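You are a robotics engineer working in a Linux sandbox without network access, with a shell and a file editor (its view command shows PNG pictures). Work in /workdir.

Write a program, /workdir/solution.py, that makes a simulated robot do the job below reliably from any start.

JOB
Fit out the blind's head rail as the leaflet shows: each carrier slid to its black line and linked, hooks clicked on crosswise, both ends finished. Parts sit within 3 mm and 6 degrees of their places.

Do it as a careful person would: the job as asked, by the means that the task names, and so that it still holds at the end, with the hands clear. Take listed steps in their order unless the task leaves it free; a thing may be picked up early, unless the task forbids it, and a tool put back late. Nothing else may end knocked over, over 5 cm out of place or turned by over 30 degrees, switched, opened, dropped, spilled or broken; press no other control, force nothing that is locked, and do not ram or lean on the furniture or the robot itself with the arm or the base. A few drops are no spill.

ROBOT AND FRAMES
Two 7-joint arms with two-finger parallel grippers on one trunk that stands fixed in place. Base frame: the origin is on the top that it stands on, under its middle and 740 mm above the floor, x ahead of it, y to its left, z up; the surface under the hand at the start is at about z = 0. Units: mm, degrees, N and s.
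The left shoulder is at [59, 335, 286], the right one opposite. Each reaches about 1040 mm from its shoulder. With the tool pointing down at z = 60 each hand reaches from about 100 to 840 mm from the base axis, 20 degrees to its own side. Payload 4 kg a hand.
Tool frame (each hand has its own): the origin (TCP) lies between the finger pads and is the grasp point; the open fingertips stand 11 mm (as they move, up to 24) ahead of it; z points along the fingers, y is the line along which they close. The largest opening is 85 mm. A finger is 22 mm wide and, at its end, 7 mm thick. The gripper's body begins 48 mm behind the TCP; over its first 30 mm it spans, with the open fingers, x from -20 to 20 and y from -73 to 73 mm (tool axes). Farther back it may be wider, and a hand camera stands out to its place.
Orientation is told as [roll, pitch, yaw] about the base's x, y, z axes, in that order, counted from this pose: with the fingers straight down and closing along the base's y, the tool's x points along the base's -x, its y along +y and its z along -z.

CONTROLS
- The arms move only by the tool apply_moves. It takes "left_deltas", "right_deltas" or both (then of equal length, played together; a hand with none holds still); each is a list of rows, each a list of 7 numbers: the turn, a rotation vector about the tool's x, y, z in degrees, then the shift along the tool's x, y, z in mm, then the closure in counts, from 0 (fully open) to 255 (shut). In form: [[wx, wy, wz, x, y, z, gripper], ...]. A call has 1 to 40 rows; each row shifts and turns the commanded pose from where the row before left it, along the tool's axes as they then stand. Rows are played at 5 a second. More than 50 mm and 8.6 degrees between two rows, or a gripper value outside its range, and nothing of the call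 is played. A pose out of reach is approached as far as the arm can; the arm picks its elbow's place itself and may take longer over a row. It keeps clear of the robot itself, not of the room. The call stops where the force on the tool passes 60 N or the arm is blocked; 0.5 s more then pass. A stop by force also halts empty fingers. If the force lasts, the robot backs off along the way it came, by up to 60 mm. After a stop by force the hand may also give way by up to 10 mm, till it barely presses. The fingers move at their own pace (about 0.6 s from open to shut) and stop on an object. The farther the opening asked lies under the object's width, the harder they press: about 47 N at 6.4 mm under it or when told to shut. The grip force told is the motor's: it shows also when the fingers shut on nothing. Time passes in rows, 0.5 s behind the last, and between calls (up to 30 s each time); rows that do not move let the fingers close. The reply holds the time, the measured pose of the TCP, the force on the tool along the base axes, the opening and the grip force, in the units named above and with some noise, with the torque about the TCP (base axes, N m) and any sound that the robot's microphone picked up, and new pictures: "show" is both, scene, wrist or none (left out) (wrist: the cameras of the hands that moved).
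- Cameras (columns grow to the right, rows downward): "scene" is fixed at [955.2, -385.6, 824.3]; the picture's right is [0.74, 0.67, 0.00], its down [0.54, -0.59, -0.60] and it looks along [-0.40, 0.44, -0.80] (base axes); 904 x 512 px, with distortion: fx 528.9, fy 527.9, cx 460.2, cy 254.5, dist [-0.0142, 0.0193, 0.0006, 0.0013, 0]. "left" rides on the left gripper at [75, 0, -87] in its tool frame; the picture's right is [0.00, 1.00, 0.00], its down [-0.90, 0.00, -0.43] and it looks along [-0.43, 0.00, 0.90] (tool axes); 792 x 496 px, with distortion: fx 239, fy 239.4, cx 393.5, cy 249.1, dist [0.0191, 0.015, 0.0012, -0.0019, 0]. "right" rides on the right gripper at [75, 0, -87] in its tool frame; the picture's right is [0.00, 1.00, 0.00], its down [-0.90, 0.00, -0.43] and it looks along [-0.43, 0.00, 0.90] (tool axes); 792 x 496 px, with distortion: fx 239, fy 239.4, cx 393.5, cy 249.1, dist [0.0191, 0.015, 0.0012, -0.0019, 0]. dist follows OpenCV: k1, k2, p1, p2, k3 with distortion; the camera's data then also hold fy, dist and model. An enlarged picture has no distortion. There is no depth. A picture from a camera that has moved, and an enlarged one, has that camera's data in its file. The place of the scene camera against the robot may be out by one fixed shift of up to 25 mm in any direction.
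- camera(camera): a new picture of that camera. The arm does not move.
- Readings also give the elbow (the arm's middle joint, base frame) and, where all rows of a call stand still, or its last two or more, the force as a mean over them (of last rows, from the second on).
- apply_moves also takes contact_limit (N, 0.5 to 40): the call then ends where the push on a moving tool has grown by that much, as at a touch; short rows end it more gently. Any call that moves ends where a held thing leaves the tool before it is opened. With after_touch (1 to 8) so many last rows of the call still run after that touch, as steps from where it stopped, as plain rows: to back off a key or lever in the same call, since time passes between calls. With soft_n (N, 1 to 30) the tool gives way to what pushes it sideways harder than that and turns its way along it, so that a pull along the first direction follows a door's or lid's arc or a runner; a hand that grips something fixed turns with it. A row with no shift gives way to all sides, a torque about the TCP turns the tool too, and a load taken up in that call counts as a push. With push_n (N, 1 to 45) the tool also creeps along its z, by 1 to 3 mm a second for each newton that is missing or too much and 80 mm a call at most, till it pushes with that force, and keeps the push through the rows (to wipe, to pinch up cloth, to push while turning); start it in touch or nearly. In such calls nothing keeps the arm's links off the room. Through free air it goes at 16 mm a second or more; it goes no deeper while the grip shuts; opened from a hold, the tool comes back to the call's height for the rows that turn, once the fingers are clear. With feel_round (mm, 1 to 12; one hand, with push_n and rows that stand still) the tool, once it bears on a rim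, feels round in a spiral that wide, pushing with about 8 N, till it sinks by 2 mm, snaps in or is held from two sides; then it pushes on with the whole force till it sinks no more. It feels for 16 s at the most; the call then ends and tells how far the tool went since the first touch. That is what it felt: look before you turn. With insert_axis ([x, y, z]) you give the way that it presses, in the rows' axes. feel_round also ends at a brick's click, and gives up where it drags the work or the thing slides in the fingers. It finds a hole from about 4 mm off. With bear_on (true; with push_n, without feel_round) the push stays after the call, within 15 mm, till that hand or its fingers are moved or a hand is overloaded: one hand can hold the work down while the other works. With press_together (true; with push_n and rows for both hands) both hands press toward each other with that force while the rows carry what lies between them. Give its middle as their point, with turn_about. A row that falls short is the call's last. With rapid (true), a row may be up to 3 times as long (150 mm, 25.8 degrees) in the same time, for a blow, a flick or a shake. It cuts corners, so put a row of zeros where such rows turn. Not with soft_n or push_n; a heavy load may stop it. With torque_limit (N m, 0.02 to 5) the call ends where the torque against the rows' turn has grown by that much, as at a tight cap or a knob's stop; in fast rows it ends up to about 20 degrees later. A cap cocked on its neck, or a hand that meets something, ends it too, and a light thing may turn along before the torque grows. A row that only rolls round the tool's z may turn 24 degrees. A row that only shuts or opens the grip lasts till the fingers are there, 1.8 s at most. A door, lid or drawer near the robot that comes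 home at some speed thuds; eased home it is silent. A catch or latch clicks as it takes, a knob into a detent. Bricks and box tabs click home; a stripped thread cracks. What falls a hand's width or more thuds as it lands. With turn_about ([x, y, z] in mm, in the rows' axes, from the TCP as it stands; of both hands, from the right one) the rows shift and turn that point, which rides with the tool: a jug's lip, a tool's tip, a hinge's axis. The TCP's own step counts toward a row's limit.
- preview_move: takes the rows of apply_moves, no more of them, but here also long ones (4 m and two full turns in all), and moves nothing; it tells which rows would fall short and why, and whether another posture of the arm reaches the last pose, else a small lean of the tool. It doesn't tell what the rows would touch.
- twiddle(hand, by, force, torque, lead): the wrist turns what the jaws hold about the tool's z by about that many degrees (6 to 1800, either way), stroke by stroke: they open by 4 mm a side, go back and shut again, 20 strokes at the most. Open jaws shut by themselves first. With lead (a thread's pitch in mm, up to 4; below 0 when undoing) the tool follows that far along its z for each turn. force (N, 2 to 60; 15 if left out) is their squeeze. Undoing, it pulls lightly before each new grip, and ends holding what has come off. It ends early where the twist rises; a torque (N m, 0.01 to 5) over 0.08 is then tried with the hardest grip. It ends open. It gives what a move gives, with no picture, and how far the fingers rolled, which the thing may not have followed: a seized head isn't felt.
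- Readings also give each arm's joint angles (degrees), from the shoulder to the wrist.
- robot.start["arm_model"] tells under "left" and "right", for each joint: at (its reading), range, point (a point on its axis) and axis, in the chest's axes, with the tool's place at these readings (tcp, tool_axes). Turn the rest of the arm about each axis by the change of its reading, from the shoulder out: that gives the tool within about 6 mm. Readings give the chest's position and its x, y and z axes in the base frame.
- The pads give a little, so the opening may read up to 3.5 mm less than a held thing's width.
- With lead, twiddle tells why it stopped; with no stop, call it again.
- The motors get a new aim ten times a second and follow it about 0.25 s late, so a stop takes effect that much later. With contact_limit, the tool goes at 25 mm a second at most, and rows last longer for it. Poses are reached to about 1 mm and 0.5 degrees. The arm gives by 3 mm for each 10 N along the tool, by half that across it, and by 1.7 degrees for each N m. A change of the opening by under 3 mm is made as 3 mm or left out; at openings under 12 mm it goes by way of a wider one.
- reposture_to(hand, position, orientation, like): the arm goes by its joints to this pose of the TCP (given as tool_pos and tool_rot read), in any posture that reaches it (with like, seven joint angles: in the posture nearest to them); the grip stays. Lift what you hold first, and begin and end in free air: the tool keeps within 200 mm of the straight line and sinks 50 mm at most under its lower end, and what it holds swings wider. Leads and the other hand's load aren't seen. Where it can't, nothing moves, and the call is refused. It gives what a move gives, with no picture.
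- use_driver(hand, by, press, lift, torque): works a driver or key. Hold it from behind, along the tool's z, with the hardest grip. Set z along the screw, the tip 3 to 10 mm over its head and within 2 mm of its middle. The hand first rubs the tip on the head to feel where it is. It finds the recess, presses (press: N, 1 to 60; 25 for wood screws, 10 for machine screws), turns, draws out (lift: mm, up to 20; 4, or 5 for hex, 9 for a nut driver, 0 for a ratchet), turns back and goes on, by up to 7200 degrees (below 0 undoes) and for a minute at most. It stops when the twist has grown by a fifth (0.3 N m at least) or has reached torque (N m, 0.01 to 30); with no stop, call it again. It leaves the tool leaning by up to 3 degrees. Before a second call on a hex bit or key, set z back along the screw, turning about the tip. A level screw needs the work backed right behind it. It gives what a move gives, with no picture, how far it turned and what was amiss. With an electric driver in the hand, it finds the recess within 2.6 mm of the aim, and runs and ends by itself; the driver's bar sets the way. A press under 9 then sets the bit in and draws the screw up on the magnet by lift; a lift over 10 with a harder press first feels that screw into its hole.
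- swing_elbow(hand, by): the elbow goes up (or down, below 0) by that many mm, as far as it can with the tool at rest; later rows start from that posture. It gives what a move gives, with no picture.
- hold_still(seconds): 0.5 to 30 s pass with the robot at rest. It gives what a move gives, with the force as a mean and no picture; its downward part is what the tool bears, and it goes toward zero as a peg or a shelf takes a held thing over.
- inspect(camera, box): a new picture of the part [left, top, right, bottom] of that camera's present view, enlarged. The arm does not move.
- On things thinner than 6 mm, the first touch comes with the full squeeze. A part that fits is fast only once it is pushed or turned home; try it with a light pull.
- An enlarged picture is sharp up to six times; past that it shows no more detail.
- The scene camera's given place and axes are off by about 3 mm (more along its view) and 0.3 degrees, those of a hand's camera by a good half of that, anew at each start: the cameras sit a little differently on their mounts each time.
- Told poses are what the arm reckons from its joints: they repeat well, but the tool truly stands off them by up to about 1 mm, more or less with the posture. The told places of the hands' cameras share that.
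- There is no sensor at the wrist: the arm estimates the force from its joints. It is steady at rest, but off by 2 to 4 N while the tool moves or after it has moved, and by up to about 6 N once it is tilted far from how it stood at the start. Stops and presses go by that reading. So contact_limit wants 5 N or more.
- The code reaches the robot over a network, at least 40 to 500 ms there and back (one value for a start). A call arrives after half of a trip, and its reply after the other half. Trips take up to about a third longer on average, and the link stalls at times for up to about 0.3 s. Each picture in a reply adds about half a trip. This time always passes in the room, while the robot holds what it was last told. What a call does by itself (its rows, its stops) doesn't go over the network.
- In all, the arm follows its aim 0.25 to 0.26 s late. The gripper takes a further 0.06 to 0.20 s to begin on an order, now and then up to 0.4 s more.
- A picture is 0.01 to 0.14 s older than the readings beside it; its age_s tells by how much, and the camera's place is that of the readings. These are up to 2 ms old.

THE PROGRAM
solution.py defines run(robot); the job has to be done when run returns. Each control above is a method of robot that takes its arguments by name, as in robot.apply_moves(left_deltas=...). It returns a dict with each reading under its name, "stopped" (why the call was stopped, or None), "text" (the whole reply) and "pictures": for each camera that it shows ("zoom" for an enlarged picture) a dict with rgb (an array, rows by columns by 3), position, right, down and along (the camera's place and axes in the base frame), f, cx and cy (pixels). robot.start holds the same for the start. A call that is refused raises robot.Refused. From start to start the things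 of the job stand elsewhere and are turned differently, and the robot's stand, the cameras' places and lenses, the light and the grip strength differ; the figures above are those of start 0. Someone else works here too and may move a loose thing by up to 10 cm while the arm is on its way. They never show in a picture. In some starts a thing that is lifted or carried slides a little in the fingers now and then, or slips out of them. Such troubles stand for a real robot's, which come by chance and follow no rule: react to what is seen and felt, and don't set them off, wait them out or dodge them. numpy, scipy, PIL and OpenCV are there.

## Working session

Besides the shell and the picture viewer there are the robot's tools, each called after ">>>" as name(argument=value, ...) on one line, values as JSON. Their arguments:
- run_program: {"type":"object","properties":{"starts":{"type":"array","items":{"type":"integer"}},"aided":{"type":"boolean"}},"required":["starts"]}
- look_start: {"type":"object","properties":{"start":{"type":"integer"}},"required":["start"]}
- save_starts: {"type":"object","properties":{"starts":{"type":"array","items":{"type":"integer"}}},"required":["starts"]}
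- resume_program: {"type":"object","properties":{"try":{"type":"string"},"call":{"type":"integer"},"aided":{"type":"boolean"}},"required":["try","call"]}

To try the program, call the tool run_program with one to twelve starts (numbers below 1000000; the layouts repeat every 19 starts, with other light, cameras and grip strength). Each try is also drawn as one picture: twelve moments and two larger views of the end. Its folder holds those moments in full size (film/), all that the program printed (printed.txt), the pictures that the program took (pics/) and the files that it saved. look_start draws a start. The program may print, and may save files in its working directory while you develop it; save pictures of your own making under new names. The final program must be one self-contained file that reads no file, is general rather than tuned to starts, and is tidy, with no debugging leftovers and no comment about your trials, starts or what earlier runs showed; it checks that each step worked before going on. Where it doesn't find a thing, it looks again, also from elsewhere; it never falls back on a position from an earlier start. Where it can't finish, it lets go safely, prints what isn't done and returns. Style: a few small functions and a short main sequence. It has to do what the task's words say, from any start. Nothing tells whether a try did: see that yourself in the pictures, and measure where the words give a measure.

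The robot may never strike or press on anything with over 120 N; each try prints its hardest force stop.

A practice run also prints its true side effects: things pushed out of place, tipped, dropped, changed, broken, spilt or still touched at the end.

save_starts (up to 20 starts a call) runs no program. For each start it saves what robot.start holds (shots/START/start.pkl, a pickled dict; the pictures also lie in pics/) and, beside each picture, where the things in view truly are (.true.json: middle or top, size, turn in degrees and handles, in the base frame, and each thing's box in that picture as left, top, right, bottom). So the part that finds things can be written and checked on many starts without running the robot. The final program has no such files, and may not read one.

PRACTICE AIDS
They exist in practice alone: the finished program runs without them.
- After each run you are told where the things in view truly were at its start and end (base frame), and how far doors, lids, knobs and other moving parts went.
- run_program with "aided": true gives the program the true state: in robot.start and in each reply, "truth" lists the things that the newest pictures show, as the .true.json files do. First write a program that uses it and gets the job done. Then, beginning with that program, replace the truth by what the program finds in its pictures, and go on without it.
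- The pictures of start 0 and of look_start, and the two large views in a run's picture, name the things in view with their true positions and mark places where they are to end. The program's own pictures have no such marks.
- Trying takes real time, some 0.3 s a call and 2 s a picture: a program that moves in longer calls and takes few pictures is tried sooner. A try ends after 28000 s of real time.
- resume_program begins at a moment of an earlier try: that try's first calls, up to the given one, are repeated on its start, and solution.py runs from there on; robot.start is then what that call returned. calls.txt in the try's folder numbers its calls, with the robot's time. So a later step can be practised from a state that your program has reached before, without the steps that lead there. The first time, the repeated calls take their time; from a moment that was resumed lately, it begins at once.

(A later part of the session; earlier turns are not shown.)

>>> run_program(starts=[155,156,157,158,159,160,161,162])

```text
start 155: the program ran to its end; ended at 1578 s after 858 calls; force stops 0; side effects: none; picture: runs/029_start155/film.png
truly, at the start (base frame, mm): blind head rail middle [370.0, 80.0, 22.0], turned 90.0 degrees; slat carrier middle [486.0, 428.0, 30.0], turned -150.0 degrees; slat carrier middle [402.0, 347.0, 25.0], turned -135.0 degrees; slat carrier middle [419.0, 186.0, 25.0], turned 84.0 degrees; slat carrier middle [493.0, 326.0, 33.0], turned -85.0 degrees; slat carrier middle [604.0, 162.0, 33.0], turned 169.0 degrees; red end stop middle [644.0, 248.0, 7.0], turned -162.0 degrees; grey end plug middle [625.0, 436.0, 12.0], turned 41.0 degrees; blue spacer link middle [331.0, -183.0, 7.0], turned 60.0 degrees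; blue spacer link middle [546.0, -158.0, 15.0], turned -163.0 degrees; blue spacer link middle [565.0, -80.0, 15.0], turned 180.0 degrees; blue spacer link middle [579.0, -16.0, 15.0], turned 121.0 degrees; black slat hook middle [419.0, -192.0, 8.0], turned -89.0 degrees; black slat hook middle [418.0, -239.0, 8.0], turned 150.0 degrees; black slat hook middle [562.0, -250.0, 15.0], turned -67.0 degrees; black slat hook middle [515.0, 13.0, 16.0], turned -154.0 degrees
truly, at the end (base frame, mm): blind head rail middle [372.0, 76.0, 22.0], turned 90.0 degrees; slat carrier middle [371.0, -4.0, 28.0], turned 90.0 degrees; slat carrier middle [372.0, 78.0, 28.0], turned 90.0 degrees; slat carrier middle [372.0, 240.0, 28.0], turned 90.0 degrees; slat carrier middle [372.0, 158.0, 28.0], turned -90.0 degrees; slat carrier middle [371.0, -83.0, 28.0], turned 90.0 degrees; red end stop middle [373.0, 272.0, 21.0], turned -90.0 degrees; grey end plug middle [372.0, 292.0, 16.0], turned 90.0 degrees; blue spacer link middle [371.0, -43.0, 46.0], turned 89.0 degrees; blue spacer link middle [372.0, 39.0, 46.0], turned -91.0 degrees; blue spacer link middle [372.0, 118.0, 46.0], turned -91.0 degrees; blue spacer link middle [372.0, 198.0, 46.0], turned 89.0 degrees; black slat hook middle [372.0, 158.0, 60.0], turned -90.0 degrees; black slat hook middle [372.0, 240.0, 60.0], turned -90.0 degrees; black slat hook middle [371.0, -83.0, 60.0], turned -90.0 degrees; black slat hook middle [372.0, 78.0, 60.0], turned 90.0 degrees
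Part 2 (carrier): the carrier did not come between the fingers.
Part 17 (wand eye): a place is out of reach.
Part 17 (wand eye): a place is out of reach.
Part 17 (wand eye): a place is out of reach.
Part 17 (wand eye): a place is out of reach.
Part 17 (wand eye): a place is out of reach.
Part 17 (wand eye): a place is out of reach.
Not done or not sure: wand eye (part 17)

start 156: the program ran to its end; ended at 1728 s after 857 calls; force stops 0; side effects: none; picture: runs/029_start156/film.png
truly, at the start (base frame, mm): blind head rail middle [366.0, 34.0, 22.0], turned 88.0 degrees; slat carrier middle [501.0, 133.0, 33.0], turned 112.0 degrees; slat carrier middle [524.0, 313.0, 33.0], turned -122.0 degrees; slat carrier middle [332.0, 344.0, 25.0], turned -14.0 degrees; slat carrier middle [449.0, 247.0, 33.0], turned -88.0 degrees; slat carrier middle [612.0, 103.0, 33.0], turned -130.0 degrees; red end stop middle [639.0, 284.0, 7.0], turned -105.0 degrees; grey end plug middle [572.0, 265.0, 24.0], turned 90.0 degrees; blue spacer link middle [528.0, -272.0, 15.0], turned 25.0 degrees; blue spacer link middle [528.0, -199.0, 15.0], turned -174.0 degrees; blue spacer link middle [570.0, -146.0, 15.0], turned -144.0 degrees; blue spacer link middle [585.0, -17.0, 15.0], turned -12.0 degrees; black slat hook middle [418.0, -216.0, 8.0], turned -147.0 degrees; black slat hook middle [413.0, -276.0, 10.0], turned -162.0 degrees; black slat hook middle [478.0, -160.0, 25.0], turned 90.0 degrees; black slat hook middle [513.0, 19.0, 8.0], turned -52.0 degrees
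truly, at the end (base frame, mm): blind head rail middle [366.0, 21.0, 22.0], turned 88.0 degrees; slat carrier middle [364.0, -57.0, 28.0], turned 88.0 degrees; slat carrier middle [367.0, 23.0, 28.0], turned 88.0 degrees; slat carrier middle [370.0, 185.0, 28.0], turned -92.0 degrees; slat carrier middle [369.0, 105.0, 28.0], turned -92.0 degrees; slat carrier middle [361.0, -138.0, 28.0], turned 88.0 degrees; red end stop middle [372.0, 217.0, 21.0], turned 89.0 degrees; grey end plug middle [372.0, 237.0, 16.0], turned 88.0 degrees; blue spacer link middle [366.0, -17.0, 46.0], turned 88.0 degrees; blue spacer link middle [370.0, 143.0, 46.0], turned -92.0 degrees; blue spacer link middle [368.0, 63.0, 46.0], turned -92.0 degrees; blue spacer link middle [363.0, -99.0, 46.0], turned -92.0 degrees; black slat hook middle [370.0, 185.0, 60.0], turned 88.0 degrees; black slat hook middle [364.0, -57.0, 60.0], turned -92.0 degrees; black slat hook middle [361.0, -138.0, 60.0], turned 88.0 degrees; black slat hook middle [367.0, 23.0, 60.0], turned 89.0 degrees
Part 2 (carrier): the carrier did not come between the fingers.
The head rail is fitted out.

start 157: the program ran to its end; ended at 2344 s after 1182 calls; force stops 0; side effects: none; picture: runs/029_start157/film.png
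truly, at the start (base frame, mm): blind head rail middle [370.0, -20.0, 22.0], turned 90.0 degrees; slat carrier middle [635.0, 275.0, 28.0], turned 81.0 degrees; slat carrier middle [508.0, 188.0, 33.0], turned -78.0 degrees; slat carrier middle [452.0, 227.0, 33.0], turned 23.0 degrees; slat carrier middle [482.0, 310.0, 33.0], turned -136.0 degrees; slat carrier middle [576.0, 13.0, 30.0], turned 68.0 degrees; red end stop middle [638.0, 77.0, 7.0], turned -170.0 degrees; grey end plug middle [572.0, 215.0, 24.0], turned 90.0 degrees; blue spacer link middle [555.0, -302.0, 15.0], turned 95.0 degrees; blue spacer link middle [361.0, -319.0, 7.0], turned -175.0 degrees; blue spacer link middle [562.0, -191.0, 15.0], turned -115.0 degrees; blue spacer link middle [565.0, -110.0, 15.0], turned -148.0 degrees; black slat hook middle [498.0, -338.0, 25.0], turned 91.0 degrees; black slat hook middle [508.0, -236.0, 16.0], turned -6.0 degrees; black slat hook middle [410.0, -223.0, 9.0], turned 98.0 degrees; black slat hook middle [442.0, -188.0, 8.0], turned -17.0 degrees
truly, at the end (base frame, mm): blind head rail middle [368.0, -19.0, 22.0], turned 90.0 degrees; slat carrier middle [369.0, 144.0, 28.0], turned -90.0 degrees; slat carrier middle [369.0, -16.0, 28.0], turned 90.0 degrees; slat carrier middle [368.0, -98.0, 28.0], turned 90.0 degrees; slat carrier middle [368.0, 64.0, 28.0], turned 89.0 degrees; slat carrier middle [367.0, -180.0, 28.0], turned -90.0 degrees; red end stop middle [370.0, 177.0, 21.0], turned -90.0 degrees; grey end plug middle [370.0, 196.0, 16.0], turned 90.0 degrees; blue spacer link middle [368.0, 23.0, 46.0], turned -90.0 degrees; blue spacer link middle [369.0, 104.0, 46.0], turned -91.0 degrees; blue spacer link middle [369.0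, -58.0, 46.0], turned -91.0 degrees; blue spacer link middle [367.0, -140.0, 46.0], turned -92.0 degrees; black slat hook middle [367.0, -180.0, 60.0], turned 90.0 degrees; black slat hook middle [369.0, -16.0, 60.0], turned -90.0 degrees; black slat hook middle [369.0, 144.0, 60.0], turned -90.0 degrees; black slat hook middle [368.0, 64.0, 60.0], turned -90.0 degrees
Part 2 (carrier): the right hand lost its part.
Part 7 (end plug): the right hand lost its part.
Part 14 (hook): the right hand lost its part.
Part 17 (wand eye): the wand eye does not go onto its pin.
Part 17 (wand eye): the left hand lost its part.
Part 17 (wand eye): the left hand lost its part.
Part 17 (wand eye): the wand eye does not go onto its pin.
The head rail is fitted out.

start 158: the program ran to its end; ended at 1932 s after 1065 calls; force stops 0; side effects: rail eye on the floor; picture: runs/029_start158/film.png
truly, at the start (base frame, mm): blind head rail middle [364.0, 121.0, 22.0], turned 90.0 degrees; slat carrier middle [509.0, 114.0, 30.0], turned -171.0 degrees; slat carrier middle [498.0, 204.0, 33.0], turned -143.0 degrees; slat carrier middle [427.0, 335.0, 29.0], turned -62.0 degrees; slat carrier middle [493.0, 364.0, 33.0], turned -174.0 degrees; slat carrier middle [627.0, 189.0, 30.0], turned -154.0 degrees; red end stop middle [611.0, 368.0, 26.0], turned -168.0 degrees; grey end plug middle [572.0, 292.0, 24.0], turned -4.0 degrees; blue spacer link middle [348.0, -229.0, 7.0], turned -16.0 degrees; blue spacer link middle [527.0, -176.0, 15.0], turned -93.0 degrees; blue spacer link middle [569.0, -134.0, 15.0], turned 58.0 degrees; blue spacer link middle [611.0, -231.0, 15.0], turned 6.0 degrees; black slat hook middle [459.0, -233.0, 16.0], turned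 89.0 degrees; black slat hook middle [481.0, -166.0, 25.0], turned 87.0 degrees; black slat hook middle [477.0, -96.0, 16.0], turned 10.0 degrees; black slat hook middle [459.0, -10.0, 13.0], turned -61.0 degrees
truly, at the end (base frame, mm): blind head rail middle [364.0, 119.0, 22.0], turned 90.0 degrees; slat carrier middle [365.0, -42.0, 28.0], turned 90.0 degrees; slat carrier middle [365.0, 39.0, 28.0], turned 91.0 degrees; slat carrier middle [364.0, 201.0, 28.0], turned 90.0 degrees; slat carrier middle [364.0, 121.0, 28.0], turned 90.0 degrees; slat carrier middle [363.0, 282.0, 28.0], turned 91.0 degrees; red end stop middle [363.0, 314.0, 21.0], turned 90.0 degrees; grey end plug middle [362.0, 334.0, 16.0], turned 90.0 degrees; blue spacer link middle [363.0, 241.0, 46.0], turned 91.0 degrees; blue spacer link middle [365.0, 162.0, 46.0], turned -91.0 degrees; blue spacer link middle [365.0, 81.0, 46.0], turned 91.0 degrees; blue spacer link middle [365.0, -1.0, 46.0], turned 90.0 degrees; black slat hook middle [364.0, 201.0, 60.0], turned -90.0 degrees; black slat hook middle [365.0, -42.0, 60.0], turned 90.0 degrees; black slat hook middle [363.0, 282.0, 60.0], turned -89.0 degrees; black slat hook middle [364.0, 121.0, 60.0], turned 90.0 degrees
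Part 7 (end plug): the left hand lost its part.
Part 14 (hook): the right hand lost its part.
Part 17 (wand eye): the left hand lost its part.
Part 17 (wand eye): the wand eye could not be taken.
Part 17 (wand eye): the left hand lost its part.
Part 17 (wand eye): no wand eye was found.
Part 17 (wand eye): no wand eye was found.
Part 17 (wand eye): no wand eye was found.
Not done or not sure: wand eye (part 17)

start 159: the program ran to its end; ended at 1771 s after 879 calls; force stops 0; side effects: none; picture: runs/029_start159/film.png
truly, at the start (base frame, mm): blind head rail middle [316.0, 24.0, 22.0], turned -134.0 degrees; slat carrier middle [567.0, 48.0, 33.0], turned -110.0 degrees; slat carrier middle [721.0, 209.0, 33.0], turned 150.0 degrees; slat carrier middle [580.0, 222.0, 25.0], turned 73.0 degrees; slat carrier middle [546.0, 168.0, 25.0], turned 114.0 degrees; slat carrier middle [577.0, -70.0, 29.0], turned -175.0 degrees; red end stop middle [634.0, 28.0, 26.0], turned -137.0 degrees; grey end plug middle [765.0, 97.0, 21.0], turned -81.0 degrees; blue spacer link middle [342.0, -216.0, 15.0], turned -26.0 degrees; blue spacer link middle [286.0, -287.0, 15.0], turned 113.0 degrees; blue spacer link middle [407.0, -185.0, 15.0], turned 135.0 degrees; blue spacer link middle [343.0, -332.0, 12.0], turned -153.0 degrees; black slat hook middle [245.0, -223.0, 25.0], turned 45.0 degrees; black slat hook middle [226.0, -169.0, 9.0], turned 28.0 degrees; black slat hook middle [258.0, -139.0, 12.0], turned 150.0 degrees; black slat hook middle [370.0, -124.0, 16.0], turned 147.0 degrees
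truly, at the end (base frame, mm): blind head rail middle [325.0, 33.0, 22.0], turned -134.0 degrees; slat carrier middle [268.0, -27.0, 28.0], turned 47.0 degrees; slat carrier middle [212.0, -85.0, 28.0], turned -134.0 degrees; slat carrier middle [435.0, 149.0, 28.0], turned -134.0 degrees; slat carrier middle [379.0, 91.0, 28.0], turned -133.0 degrees; slat carrier middle [324.0, 32.0, 28.0], turned -134.0 degrees; red end stop middle [190.0, -108.0, 21.0], turned -134.0 degrees; grey end plug middle [177.0, -122.0, 16.0], turned -134.0 degrees; blue spacer link middle [351.0, 61.0, 46.0], turned -132.0 degrees; blue spacer link middle [239.0, -57.0, 46.0], turned 46.0 degrees; blue spacer link middle [406.0, 118.0, 46.0], turned -135.0 degrees; blue spacer link middle [296.0, 2.0, 46.0], turned 47.0 degrees; black slat hook middle [435.0, 149.0, 60.0], turned 46.0 degrees; black slat hook middle [212.0, -85.0, 60.0], turned 46.0 degrees; black slat hook middle [268.0, -27.0, 60.0], turned 47.0 degrees; black slat hook middle [379.0, 91.0, 60.0], turned 47.0 degrees
Part 1 (carrier): the carrier is not where it was.
Part 9 (link): the link did not come between the fingers.
The head rail is fitted out.

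start 160: the program ran to its end; ended at 1678 s after 819 calls; force stops 0; side effects: none; picture: runs/029_start160/film.png
truly, at the start (base frame, mm): blind head rail middle [420.0, 130.0, 22.0], turned 90.0 degrees; slat carrier middle [633.0, 285.0, 33.0], turned 5.0 degrees; slat carrier middle [477.0, 340.0, 25.0], turned 88.0 degrees; slat carrier middle [453.0, 404.0, 25.0], turned -86.0 degrees; slat carrier middle [522.0, 238.0, 33.0], turned -11.0 degrees; slat carrier middle [664.0, 358.0, 33.0], turned 146.0 degrees; red end stop middle [680.0, 468.0, 22.0], turned 105.0 degrees; grey end plug middle [624.0, 490.0, 12.0], turned 116.0 degrees; blue spacer link middle [446.0, -188.0, 7.0], turned -39.0 degrees; blue spacer link middle [592.0, -84.0, 15.0], turned -164.0 degrees; blue spacer link middle [611.0, -4.0, 15.0], turned 151.0 degrees; blue spacer link middle [615.0, 75.0, 15.0], turned -154.0 degrees; black slat hook middle [589.0, -191.0, 16.0], turned 35.0 degrees; black slat hook middle [406.0, -138.0, 8.0], turned -99.0 degrees; black slat hook middle [532.0, -131.0, 16.0], turned 58.0 degrees; black slat hook middle [498.0, -6.0, 16.0], turned 150.0 degrees
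truly, at the end (base frame, mm): blind head rail middle [421.0, 129.0, 22.0], turned 90.0 degrees; slat carrier middle [421.0, 50.0, 28.0], turned -90.0 degrees; slat carrier middle [421.0, 211.0, 28.0], turned -90.0 degrees; slat carrier middle [422.0, 293.0, 28.0], turned 90.0 degrees; slat carrier middle [422.0, 130.0, 28.0], turned -90.0 degrees; slat carrier middle [421.0, -30.0, 28.0], turned 90.0 degrees; red end stop middle [422.0, 325.0, 21.0], turned -90.0 degrees; grey end plug middle [421.0, 344.0, 16.0], turned 90.0 degrees; blue spacer link middle [422.0, 9.0, 46.0], turned -91.0 degrees; blue spacer link middle [421.0, 172.0, 46.0], turned -91.0 degrees; blue spacer link middle [421.0, 250.0, 46.0], turned -91.0 degrees; blue spacer link middle [422.0, 90.0, 46.0], turned -91.0 degrees; black slat hook middle [422.0, 293.0, 60.0], turned 90.0 degrees; black slat hook middle [421.0, 50.0, 60.0], turned -90.0 degrees; black slat hook middle [421.0, 211.0, 60.0], turned -90.0 degrees; black slat hook middle [421.0, -30.0, 60.0], turned -90.0 degrees
Part 1 (carrier): the carrier did not come between the fingers.
Part 15 (hook): a carrier is not at its line.
The head rail is fitted out.

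start 161: the program ran to its end; ended at 2039 s after 874 calls; force stops 0; side effects: none; picture: runs/029_start161/film.png
truly, at the start (base frame, mm): blind head rail middle [365.0, -83.0, 22.0], turned -91.0 degrees; slat carrier middle [434.0, 34.0, 30.0], turned -42.0 degrees; slat carrier middle [509.0, 257.0, 33.0], turned -97.0 degrees; slat carrier middle [488.0, 160.0, 33.0], turned 90.0 degrees; slat carrier middle [425.0, 228.0, 29.0], turned 47.0 degrees; slat carrier middle [585.0, 3.0, 33.0], turned 1.0 degrees; red end stop middle [641.0, 107.0, 7.0], turned 18.0 degrees; grey end plug middle [613.0, 198.0, 24.0], turned -157.0 degrees; blue spacer link middle [423.0, -315.0, 7.0], turned -71.0 degrees; blue spacer link middle [538.0, -230.0, 15.0], turned 122.0 degrees; blue spacer link middle [557.0, -349.0, 15.0], turned 51.0 degrees; blue spacer link middle [606.0, -193.0, 15.0], turned -54.0 degrees; black slat hook middle [436.0, -383.0, 12.0], turned 8.0 degrees; black slat hook middle [484.0, -357.0, 16.0], turned 79.0 degrees; black slat hook middle [478.0, -260.0, 25.0], turned 90.0 degrees; black slat hook middle [516.0, -62.0, 8.0], turned 36.0 degrees
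truly, at the end (base frame, mm): blind head rail middle [367.0, -79.0, 22.0], turned -91.0 degrees; slat carrier middle [370.0, 81.0, 28.0], turned -91.0 degrees; slat carrier middle [364.0, -243.0, 28.0], turned 89.0 degrees; slat carrier middle [368.0, 0.0, 28.0], turned 89.0 degrees; slat carrier middle [366.0, -162.0, 28.0], turned -91.0 degrees; slat carrier middle [367.0, -81.0, 28.0], turned 89.0 degrees; red end stop middle [364.0, -275.0, 21.0], turned -91.0 degrees; grey end plug middle [363.0, -294.0, 16.0], turned -91.0 degrees; blue spacer link middle [366.0, -203.0, 46.0], turned 90.0 degrees; blue spacer link middle [367.0, -41.0, 46.0], turned -92.0 degrees; blue spacer link middle [366.0, -122.0, 46.0], turned 90.0 degrees; blue spacer link middle [369.0, 39.0, 46.0], turned 88.0 degrees; black slat hook middle [364.0, -243.0, 60.0], turned -91.0 degrees; black slat hook middle [367.0, -81.0, 60.0], turned -91.0 degrees; black slat hook middle [370.0, 81.0, 60.0], turned 89.0 degrees; black slat hook middle [366.0, -162.0, 60.0], turned 89.0 degrees
Part 4 (carrier): the right hand lost its part.
The head rail is fitted out.

start 162: the program ran to its end; ended at 1936 s after 1018 calls; force stops 0; side effects: none; picture: runs/029_start162/film.png
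truly, at the start (base frame, mm): blind head rail middle [416.0, 33.0, 22.0], turned 87.0 degrees; slat carrier middle [579.0, 130.0, 33.0], turned -160.0 degrees; slat carrier middle [476.0, 178.0, 29.0], turned 112.0 degrees; slat carrier middle [559.0, 223.0, 33.0], turned 179.0 degrees; slat carrier middle [440.0, 317.0, 25.0], turned 21.0 degrees; slat carrier middle [682.0, 95.0, 29.0], turned -84.0 degrees; red end stop middle [648.0, 189.0, 26.0], turned -126.0 degrees; grey end plug middle [660.0, 304.0, 24.0], turned -13.0 degrees; blue spacer link middle [479.0, -230.0, 7.0], turned -89.0 degrees; blue spacer link middle [588.0, -239.0, 15.0], turned 56.0 degrees; blue spacer link middle [599.0, -137.0, 15.0], turned 113.0 degrees; blue spacer link middle [635.0, -20.0, 15.0], turned 126.0 degrees; black slat hook middle [452.0, -290.0, 8.0], turned 147.0 degrees; black slat hook middle [528.0, -216.0, 25.0], turned 90.0 degrees; black slat hook middle [528.0, -160.0, 25.0], turned 90.0 degrees; black slat hook middle [537.0, -24.0, 16.0], turned 153.0 degrees
truly, at the end (base frame, mm): blind head rail middle [416.0, 32.0, 22.0], turned 87.0 degrees; slat carrier middle [413.0, -45.0, 28.0], turned 87.0 degrees; slat carrier middle [420.0, 115.0, 28.0], turned -93.0 degrees; slat carrier middle [408.0, -127.0, 28.0], turned 88.0 degrees; slat carrier middle [416.0, 35.0, 28.0], turned -93.0 degrees; slat carrier middle [424.0, 196.0, 28.0], turned 87.0 degrees; red end stop middle [426.0, 228.0, 21.0], turned 87.0 degrees; grey end plug middle [427.0, 248.0, 16.0], turned 87.0 degrees; blue spacer link middle [422.0, 157.0, 46.0], turned 85.0 degrees; blue spacer link middle [418.0, 76.0, 46.0], turned 86.0 degrees; blue spacer link middle [415.0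, -7.0, 46.0], turned -93.0 degrees; blue spacer link middle [411.0, -87.0, 46.0], turned -94.0 degrees; black slat hook middle [420.0, 115.0, 60.0], turned 87.0 degrees; black slat hook middle [413.0, -45.0, 60.0], turned 87.0 degrees; black slat hook middle [408.0, -127.0, 60.0], turned 87.0 degrees; black slat hook middle [416.0, 35.0, 60.0], turned -93.0 degrees
Part 1 (carrier): the carrier did not come between the fingers.
Part 17 (wand eye): the wand eye could not be taken.
The head rail is fitted out.
```

```bash
cd /workdir && wc -l src/*.py && ls runs | tail -12
```

```text
  163 src/a_geo.py
  165 src/b_view.py
   97 src/c_parts.py
  107 src/d_scene.py
  180 src/e_arm.py
  115 src/f_bench.py
   99 src/g_plan.py
  130 src/h_moves.py
  309 src/i_steps.py
 1365 total
027_start140
027_start149
027_start150
028_start136
029_start155
029_start156
029_start157
029_start158
029_start159
029_start160
029_start161
029_start162
```

```bash
cd /workdir && cat src/a_geo.py src/b_view.py src/c_parts.py
```

```text
import collections
import contextlib
import copy
import functools
import itertools

import cv2
import numpy as np
from numpy.lib.stride_tricks import sliding_window_view
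from scipy.spatial import ConvexHull
from scipy.spatial.transform import Rotation

X, Y, Z = np.eye(3)
inv = np.linalg.inv


# ---------------------------------------------------------------- geometry

def pose(at=(0, 0, 0), axes=np.eye(3)):
    T = np.eye(4)
    T[:3, :3], T[:3, 3] = axes, at
    return T


def shift(x=0., y=0., z=0.):
    return pose((x, y, z))


def turn(vector, about=(0, 0, 0)):
    """Rotation by a rotation vector in degrees about a point."""
    R = Rotation.from_rotvec(np.array(vector, float), degrees=True).as_matrix()
    return pose(about - R @ about, R)


def turn_between(A, B):
    """Rotation vector from pose A to pose B, in degrees and A's axes."""
    return Rotation.from_matrix(A[:3, :3].T @ B[:3, :3]).as_rotvec(degrees=True)


def mismatch(A, B):
    """How far two poses lie apart, in mm and in degrees."""
    return np.array([norm((B - A)[:3, 3]), norm(turn_between(A, B))])


def blend(A, B, share):
    T = A @ turn(share * turn_between(A, B))
    T[:3, 3] += share * (B - A)[:3, 3]
    return T


def moved(T, points):
    return np.asarray(points, float) @ T[:3, :3].T + T[:3, 3]


def norm(v):
    return np.linalg.norm(v, axis=-1)


def unit(v):
    return v / (norm(v)[..., None] + 1e-12)


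def angle(a, b):
    return np.degrees(np.arccos(np.clip(unit(a) @ unit(b), -1, 1)))


def box(x0, x1, y0, y1, z0, z1, radius=0.):
    """Corner points of a box, with rounded edges if a radius is given."""
    mid, half = np.array([x0 + x1, y0 + y1, z0 + z1]) / 2, np.abs([x1 - x0, y1 - y0, z1 - z0]) / 2
    signs = np.array(list(itertools.product((-1, 1), repeat=3)))
    bulge = unit(np.array(list(itertools.product((0., 1.), repeat=3)))[1:]) if radius else np.zeros((1, 3))
    return (mid + signs[:, None] * (half - radius + radius * bulge)).reshape(-1, 3)


def lathe(*rings, x=0., sides=24):
    """Corner points of a round body about z; each ring is (radius, height)."""
    a = np.arange(sides) * 2 * np.pi / sides
    return np.vstack([np.c_[x + r * np.cos(a), r * np.sin(a), np.full(sides, z)] for r, z in rings])


def hole(at, normal, radius):
    """Outline of a round hole in a face."""
    u = unit(np.cross(normal, [.3, .5, .8]))
    a = np.arange(20)[:, None] * np.pi / 10
    return at + radius * (np.cos(a) * u + np.sin(a) * np.cross(normal, u)), normal


def patch(x0, x1, y0, y1, z, normal=Z):
    """Outline of a slot or a printed mark in a level face."""
    return np.array([[x0, y0, z], [x1, y0, z], [x1, y1, z], [x0, y1, z]], float), normal


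class Shape:
    """A union of convex solids with outlines on its faces, sampled along its edges."""

    def __init__(self, solids, outlines=(), step=1.5):
        self.solids = [np.asarray(s, float) for s in solids]
        hulls = [ConvexHull(s) for s in self.solids]
        faces = [np.unique(h.equations.round(3), axis=0) for h in hulls]
        self.planes, self.first = np.vstack(faces), np.cumsum([0] + [len(f) for f in faces[:-1]])
        self.corners = np.vstack(self.solids)
        self.middle = (self.corners.min(0) + self.corners.max(0)) / 2
        self.radius = norm(self.corners - self.middle).max()
        edges = [(loop[i - 1], loop[i], n, n) for loop, n in outlines for i in range(len(loop))]
        for h in hulls:
            for i, k in itertools.product(range(len(h.simplices)), range(3)):
                n, m = h.equations[i, :3], h.equations[h.neighbors[i, k], :3]
                if i < h.neighbors[i, k] and n @ m < .999:
                    edges.append((*h.points[np.delete(h.simplices[i], k)], n, m))
        rows = []
        for a, b, n, m in edges:
            count = int(np.ceil(norm(b - a) / step)) if norm(b - a) > .5 or n @ m == 1 else 0
            rows += [(*(a + (b - a) * (i + .5) / count), *unit(b - a), *n, *m, norm(b - a) / count)
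                     for i in range(count)]
        rows = np.array(rows)
        p, n, m = rows[:, :3], rows[:, 6:9], rows[:, 9:12]
        drawn, crease = (n * m).sum(1) > .9999, (n * m).sum(1) < .8
        filled = sum(self.distance(p + .15 * unit(i * n + j * m + 1e-9)) < 0 for i in (-1, 1) for j in (-1, 1))
        keep = drawn | (self.distance(p) > -.05) & ~(crease & (filled % 2 == 0))
        self.points, self.tangents, self.faces = p[keep], rows[keep, 3:6], rows[keep, 6:12].reshape(-1, 2, 3)
        self.lengths, self.sharp = rows[keep, 12], (drawn | crease)[keep]

    def across(self):
        """The same shape with only the edges that run across its x."""
        shape, keep = copy.copy(self), abs(self.tangents[:, 0]) < .5
        for name in ('points', 'tangents', 'faces', 'lengths', 'sharp'):
            setattr(shape, name, getattr(self, name)[keep])
        return shape

    def distance(self, points):
        """How far points lie outside the shape (a lower bound; below 0 inside)."""
        d = points @ self.planes[:, :3].T + self.planes[:, 3]
        return np.maximum.reduceat(d, self.first, axis=1).min(1)

    def hides(self, points, eye, margin=-.25):
        """Which points the shape, grown by a margin, hides from the eye."""
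        near = (points @ self.planes[:, :3].T + self.planes[:, 3] - margin).astype(np.float32)
        far = (self.planes[:, :3] @ eye + self.planes[:, 3] - margin).astype(np.float32)
        t = near / (near - far + 1e-9)
        enter = np.maximum.reduceat(np.where(near > 0, np.where(far > 0, 2, t), 0), self.first, axis=1)
        leave = np.minimum.reduceat(np.where((near <= 0) & (far > 0), t, 1), self.first, axis=1)
        return (enter < leave).any(1)

    def seen_edges(self, eye):
        """Indices of the edge samples that show from the eye."""
        front = np.einsum('ikj,ij->ik', self.faces, unit(eye - self.points)) > .01
        seen = np.flatnonzero((front[:, 0] != front[:, 1]) | self.sharp & front[:, 0])
        return seen[~self.hides(self.points[seen], eye)]


def gap(shape, T, other, U):
    """About how far apart two placed shapes are; below 0 where they overlap."""
    M = inv(T) @ U
    rough = max(shape.distance(moved(M, [other.middle]))[0] - other.radius,
                other.distance(moved(inv(M), [shape.middle]))[0] - shape.radius)
    if rough > 25:
        return rough
    return min(shape.distance(moved(M, other.points)).min(), other.distance(moved(inv(M), shape.points)).min())


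def best(results):
    """The pose and score with the highest score."""
    return max(results, key=lambda result: result[1])


# ---------------------------------------------------------------- fitting shapes to pictures

class View:
    """An enlarged picture, its camera's pose and the shapes that block its sight."""

    def __init__(self, picture, camera):
        self.rgb, self.f, self.pose = picture['rgb'], picture['f'], camera
        self.centre = np.array([picture['cx'], picture['cy']])
        self.blockers, self.tensors, self.maps, self.focus = [], {}, {}, None

    def within(self, mask):
        """The same view, with only the edges in or beside a mask."""
        view = copy.copy(self)
        view.tensors, view.maps, view.focus = {}, {}, cv2.dilate(np.float32(mask), np.ones((9, 9)))
        return view

    def behind(self, things):
        """The same view, with more placed shapes that block its sight."""
        view = copy.copy(self)
        view.blockers = self.blockers + things
        return view

    @property
    def eye(self):
        return self.pose[:3, 3]

    def project(self, points):
        p = (np.asarray(points, float) - self.eye) @ self.pose[:3, :3]
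        return p[..., :2] / np.maximum(p[..., 2:], 1) * self.f + self.centre

    def off_middle(self, point):
        return norm(self.project(point) - np.array(self.rgb.shape[1::-1]) / 2)

    def pixels_per_mm(self, points):
        return self.f / np.maximum((points - self.eye) @ self.pose[:3, 2], 1)

    def shows(self, points, border=3):
        """Which points lie in the picture and behind no blocker."""
        uv = self.project(points)
        ok = ((uv > border) & (uv < np.array(self.rgb.shape[1::-1]) - 1 - border)).all(1)
        for shape, T in self.blockers:
            if ok.any():
                ok[ok] = ~shape.hides(moved(inv(T), points[ok]), moved(inv(T), self.eye), .4)
        return ok

    def tensor(self, level):
        """Products of the colour gradients in the picture halved so many times."""
        if level not in self.tensors:
            image = np.sqrt(self.rgb.astype(np.float32) + 6)
            for _ in range(level):
                image = cv2.pyrDown(image)
            image = cv2.GaussianBlur(image, (0, 0), .7 if level else 1.1)
            gx, gy = (cv2.Sobel(image, cv2.CV_32F, d, 1 - d, scale=1 / 8) for d in (1, 0))
            self.tensors[level] = np.dstack([(gx * gx).sum(2), (gx * gy).sum(2), (gy * gy).sum(2)])
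            if self.focus is not None:
                self.tensors[level] *= cv2.resize(self.focus, image.shape[1::-1])[..., None]
        return self.tensors[level]

    def edge_maps(self, level):
        """How likely an edge is at each pixel of that halved picture, for twelve directions."""
        if level not in self.maps:
            a = np.arange(12) * np.pi / 12
            squares = [contrast(self.tensor(level), n) ** 2 for n in np.c_[np.cos(a), np.sin(a)]]
            self.maps[level] = np.pad(np.float32([c / (c + .15 ** 2) for c in squares]), ((0, 0), (99, 99), (99, 99)))
        return self.maps[level]

    def edges(self, shape, T):
        """The shape's visible edge samples: points, their pixels, normals in the picture, weights."""
        seen = shape.seen_edges(moved(inv(T), self.eye))
        seen = seen[self.shows(moved(T, shape.points[seen]))]
        points = moved(T, shape.points[seen])
        uv = self.project(points)
        along = self.project(points + shape.tangents[seen] @ T[:3, :3].T) - uv
        weights = shape.lengths[seen] * norm(along) / self.pixels_per_mm(points)
        return points, uv, unit(along[:, ::-1] * [1, -1]), weights


def contrast(tensor, normals):
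    """Strength of the edges that run square to the normals."""
    nx, ny = normals[..., 0], normals[..., 1]
    across = nx * nx * tensor[..., 0] + 2 * nx * ny * tensor[..., 1] + ny * ny * tensor[..., 2]
    return np.sqrt(np.maximum(across - 4 * (tensor[..., 0] + tensor[..., 2] - across), 0))


def nearest_edges(view, uv, normals, reach):
    """Offsets (pixels) and strengths (0 to 1) of the best edges within reach along the normals."""
    level = int(np.clip(np.log2(reach / 3), 0, 3))
    size = 2 ** level
    taps = np.arange(-int(reach / size) - 2, int(reach / size) + 3)
    at = (uv[:, None] / size + taps[:, None] * normals[:, None]).astype(np.float32)
    c = contrast(cv2.remap(view.tensor(level), at, None, cv2.INTER_LINEAR), normals[:, None])
    before, mid, after = c[:, :-2], c[:, 1:-1], c[:, 2:]
    peak = (mid > before) & (mid >= after)
    offsets = size * (taps[1:-1] + peak * .5 * (after - before) / np.maximum(2 * mid - before - after, 1e-6))
    strengths = peak * mid ** 2 / (mid ** 2 + .07 ** 2)
    best = (strengths * mid ** .25 * np.exp(-(offsets / reach) ** 2)).argmax(1)[:, None]
    return np.take_along_axis(offsets, best, 1)[:, 0], np.take_along_axis(strengths, best, 1)[:, 0]


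def fit(shape, T, views, reaches=(3, 2, 1.2, .7, .4), slack=(20, 20, 20, 30, 30, 30)):
    """Moves a shape onto the edges in the views, within ever shorter reaches (mm).

    slack is how freely it shifts (mm) and turns (degrees) in its own axes.
    Returns the pose and the share of its edges that the pictures bear out."""
    start, hold = T, np.diag(1 / np.square(slack))
    for reach in reaches:
        samples = []
        for view in views:
            points, uv, normals, weights = view.edges(shape, T)
            if len(points):
                scale = view.pixels_per_mm(points.mean(0))
                wide = max(reach * scale, 1.5)
                offsets, strengths = nearest_edges(view, uv, normals, wide)
                local, goal = moved(inv(T), points), (uv * normals).sum(1) + offsets
                samples.append((view, local, normals, goal, weights, strengths, scale, wide))
        if not samples:
            return T, 0.
        for _ in range(3):
            H, found, total = hold.copy(), 0., 10.
            g = hold @ np.r_[moved(inv(T) @ start, shape.middle) - shape.middle, turn_between(T, start)]
            for view, local, normals, goal, weights, strengths, scale, wide in samples:
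                points = moved(T, local)
                miss = goal - (view.project(points) * normals).sum(1)
                p = (points - view.eye) @ view.pose[:3, :3]
                slope = np.c_[normals, -(normals * p[:, :2]).sum(1) / p[:, 2]] * view.f / p[:, 2:] / scale
                slope = slope @ view.pose[:3, :3].T @ T[:3, :3]
                J = np.c_[slope, np.radians(np.cross(local - shape.middle, slope))]
                w = weights * strengths / (1 + (miss / wide * 2) ** 2) ** 2
                H, g = H + J.T * w @ J, g + J.T * w @ miss / scale
                found += (weights * strengths * np.exp(-(miss / wide) ** 2)).sum()
                total += weights.sum()
            step = np.linalg.solve(H, g)
            T = T @ shift(*step[:3]) @ turn(step[3:], shape.middle)
    return T, found / total


def search(shape, poses, views, spans=(0, 0, 0), grain=1.):
    """Shifts each pose within the spans to where most of its edges show; returns the poses, best first."""
    steps = np.stack(np.meshgrid(*(np.arange(-(s // grain), s // grain + 1) * grain for s in spans)), -1).reshape(-1, 3)
    points, layers, results = moved(poses[0], shape.points), [], []
    for view in views:
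        shown = view.shows(points)
        middle = points[shown if shown.any() else ~shown].mean(0)
        level = int(np.clip(np.round(np.log2(view.pixels_per_mm(middle) * grain)), 0, 4))
        offsets = np.rint((view.project(middle + steps) - view.project(middle)) / 2 ** level)
        du, dv = np.clip(offsets, -98, 98).astype(int).T
        windows = sliding_window_view(view.edge_maps(level), (np.ptp(dv) + 1, np.ptp(du) + 1), axis=(1, 2))
        layers.append((view, 2 ** level, windows, [99 + du.min(), 99 + dv.min()], dv - dv.min(), du - du.min()))
    for T in poses:
        found, total = np.zeros(len(steps)), 10.
        for view, size, windows, corner, dv, du in layers:
            _, uv, normals, weights = view.edges(shape, T)
            u, v = (np.rint(uv / size).astype(int) + corner).T
            directions = np.rint(np.arctan2(normals[:, 1], normals[:, 0]) * 12 / np.pi).astype(int) % 12
            found += np.tensordot(np.float32(weights), windows[directions, v, u], 1)[dv, du]
            total += weights.sum()
        results.append((found.max() / total, shift(*steps[found.argmax()]) @ T))
    return [T for _, T in sorted(results, key=lambda r: -r[0])]


def locate(shape, poses, views, spans, grain=1., tries=6, **options):
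    """The best fit among the most promising poses, with its score."""
    return best(fit(shape, T, views, **options) for T in search(shape, poses, views, spans, grain)[:tries])


# ---------------------------------------------------------------- the parts
# Each part's own axes are those it has in the finished rail: x toward the open end, z up.

def slider(half, *extras):
    return Shape([box(-half, half, -16.5, 16.5, 0, 19, 1.3), box(-half, half, -9.5, 9.5, 16, 36), *extras],
                 [hole(np.array([s * half, 0, 9.5]), s * X, 3.9) for s in SIDES])


def tip_length(opening):
    """How far the fingertips stand ahead of the TCP."""
    return np.sqrt(57.15 ** 2 - (opening / 2 - 4.9) ** 2) - 32.05


def pads(opening):
    """The two finger pads in the tool's axes."""
    tip, inner, a = tip_length(opening), opening / 2, np.radians(np.arange(0, 91, 22.5))
    rim = [(11, tip - 37.4), *zip(6.2 + 4.8 * np.cos(a), tip - 4.8 + 4.8 * np.sin(a))]
    seam = np.array([[11, inner + 1.55, tip - 37.4], [11, inner + 1.55, tip - 4.8]])
    return Shape([[(k * x, s * y, z) for x, z in rim for k in SIDES for y in (inner, inner + 6.6)] for s in SIDES],
                 [(seam * [1, s, 1], X) for s in SIDES], step=1)


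@functools.cache
def hand(opening, whole=True):
    """The gripper in the tool's axes: whole, or just what its own camera can see."""
    pad = [(x, y, z) for x, z in ((6.2, 0), (9.6, 1.4), (11, 4.8), (11, 38)) for y in (0, 6.6)]
    lever = [(11, 6, 20), (11, 6.6, 6), (11, 15, 14), (13.5, 31, 45), (13.5, 31, 60), (13.5, 3, 60)]
    fingers = [[(k * x, s * (opening / 2 + y), tip_length(opening) - z) for x, y, z in outline for k in SIDES]
               for outline in (pad, lever) for s in SIDES]
    body = [box(-40, 40, -46, 46, -310, -78), box(30, 98, -24, 24, -205, -72)]
    return Shape(fingers + [box(-20, 20, -73, 73, -90, -44)] + body * whole, step=4)


class Kind:
    """A kind of part: its shape and colour, the sides it can lie on and the handles it can be held by.

    A rest is a direction that points down, the upright one first; the first few (steady) serve to set it down.
    A handle is a closing direction, a width and a middle; the first is the one that it is fitted by."""

    def __init__(self, name, shape, colour, rests, steady, handles, depth, two_way=True):
        self.name, self.shape, self.colour, self.handles, self.depth = name, shape, colour, handles, depth
        self.steady, self.twins = steady, [np.eye(4), turn(180 * Z)][:1 + two_way]
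        self.rests = []
        for down in unit(np.array(rests, float)):
            T = turn(angle(down, -Z) * unit(np.cross(down, -Z) + 1e-6 * X))
            self.rests.append(shift(*-moved(T, shape.middle)[:2], -moved(T, shape.corners)[:, 2].min()) @ T)

    def settled(self, T):
        """A pose as that twin which lies most like one of the rests, and not under the table."""
        T = max((T @ twin for twin in self.twins), key=lambda U: max(rest[2, :3] @ U[2, :3] for rest in self.rests))
        return shift(z=max(-moved(T, self.shape.corners)[:, 2].min(), 0)) @ T

    def lying(self, step, sides=None):
        """Its poses at rest on the origin, turned in steps of so many degrees."""
        return np.array([turn(yaw * Z) @ rest for rest in self.rests[:sides] for yaw in range(0, 360, step)])


SIDES = (-1, 1)
LENGTH, LINES, SPINDLE, FLOOR = 430., np.linspace(55, 379, 5), 14.8, 3.1
ROUND = [np.array([np.cos(a), np.sin(a), 0]) for a in np.arange(6) * np.pi / 6]
LEAFLET = Shape([[(x, y, z) for y in (-210, 210) for x, z in ((0, 0), (-148.5, 257), (-152, 257), (-160, 0))]], step=4)
RAIL = Shape([box(0, 34, -20.7, 20.7, 0, 32), lathe((3, 32), (3, 43), (2, 44), x=SPINDLE),
              box(34, LENGTH, -19.8, 19.8, 0, FLOOR),
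              moved(shift(z=13) @ turn(90 * Y), lathe((3, 34), (3, 425.2), (1, 427.2), sides=16)),
              *(box(34, LENGTH, s * 16.95, s * 19.8, FLOOR, 23.3) for s in SIDES),
              *(box(34, LENGTH, s * 10.45, s * 19.8, 23.3, 26) for s in SIDES)],
             [patch(x - .95, x + .95, s * 11.4, s * 18.9, 26) for x in LINES for s in SIDES], step=2)
CARRIER = Kind('carrier', slider(18, lathe((4.8, 36), (4.8, 40.6)), lathe((3, 40.6), (3, 48), (2, 49)),
                                 *(lathe((2.2, 36), (2.2, 39.1), (.8, 40.8), x=s * 14.45, sides=12) for s in SIDES)),
               'beige', [-Z, X, Y, (0, 17, 7)], 2, [(Y, 19, 30 * Z), (Y, 33, 11 * Z), (X, 36, 22 * Z)], 5)
STOP = Kind('end stop', slider(7), 'red', [-Z, X, Y, (0, 17, 7), Z], 2,
            [(Y, 19, 30 * Z), (Y, 33, 10 * Z), (X, 14, 20 * Z)], 5)
PLUG = Kind('end plug', Shape([box(0, 11.9, -20.7, 20.7, .3, 31.7), box(-11.8, 0, -16.4, 16.4, 4.2, 22)],
                              [hole(np.array([-11.8, 0, 13]), -X, 3.9)]),
            'grey', [-Z, X, Y, -Y, Z, -X, (-3.9, 0, -11.8), (-9.7, 0, 11.8)], 6,
            [(Y, 41.4, (9, 0, 20)), (Y, 41.4, (6, 0, 14)), (X, 23.7, 14 * Z), (Z, 31.4, (6, 0, 16))], 8, two_way=False)
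LINK = Kind('link', Shape([box(-33.5, 33.5, -6.5, 6.5, 0, 4), box(-11.9, 11.9, -6.5, 6.5, 4, 13.8)],
                          [patch(s * 21, s * 31, -2.9, 2.9, z, n) for s in SIDES for z, n in ((4, Z), (0, -Z))]),
            'blue', [-Z, Y, Z], 2, [(Y, 13, 8 * Z), (X, 23.8, 10 * Z), (X, 67, 2 * Z), (Z, 13.8, 7 * Z),
                                    (X, 23.8, (0, -3.5, 13)), (X, 67, (0, -3.5, 3.8))], 5.5)
HOOK = Kind('hook', Shape([lathe((13.5, 0), (13.5, 3), sides=32), lathe((7, 3), (7, 12.4), (6.3, 13)),
                           *(box(s * .9, s * 3.1, -6, 6, 13, 33) for s in SIDES)], [hole(0 * Z, -Z, 4.05)]),
            'black', [-Z, (30, 0, 10.4), (0, 30, 7.5)], 3,
            [(X, 6.2, 23 * Z), (Y, 12, 21 * Z), *((ROUND[i], 13.5, 21 * Z) for i in (1, 2, 4, 5)),
             (Z, 33, 16.5 * Z), (X, 27, 1.5 * Z), (Y, 27, 1.5 * Z)], 9)
EYE = Kind('wand eye', Shape([lathe((8, 0), (8, 18.5), (6.5, 20)),
                              moved(shift(z=25.1) @ turn(90 * X), lathe((7, -2), (7, 2)))],
                             [hole(0 * Z, -Z, 4.05), *(hole(np.array([0, 2 * s, 25.1]), s * Y, 4) for s in SIDES)]),
           'yellow', [-Z, *ROUND], 7, [(Y, 4, 26 * Z), *((a, 16, 11 * Z) for a in ROUND)], 4.8)
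SLIDERS = CARRIER, STOP, PLUG
LANE = Shape([box(LENGTH, LENGTH + 68, -36, 36, -5, 60), box(0, LENGTH, -14, 14, 5, 60)], step=4)
MIDWAYS = (LINES[1:] + LINES[:-1]) / 2
SEATS = [*((CARRIER, shift(x, 0, FLOOR)) for x in LINES), (STOP, shift(LENGTH - 19.2, 0, FLOOR)), (PLUG, shift(LENGTH)),
         *((LINK, shift(x, 0, FLOOR + 36)) for x in MIDWAYS), *((HOOK, shift(x, 0, FLOOR + 40.4)) for x in LINES),
         (EYE, shift(SPINDLE, 0, 32))]
```

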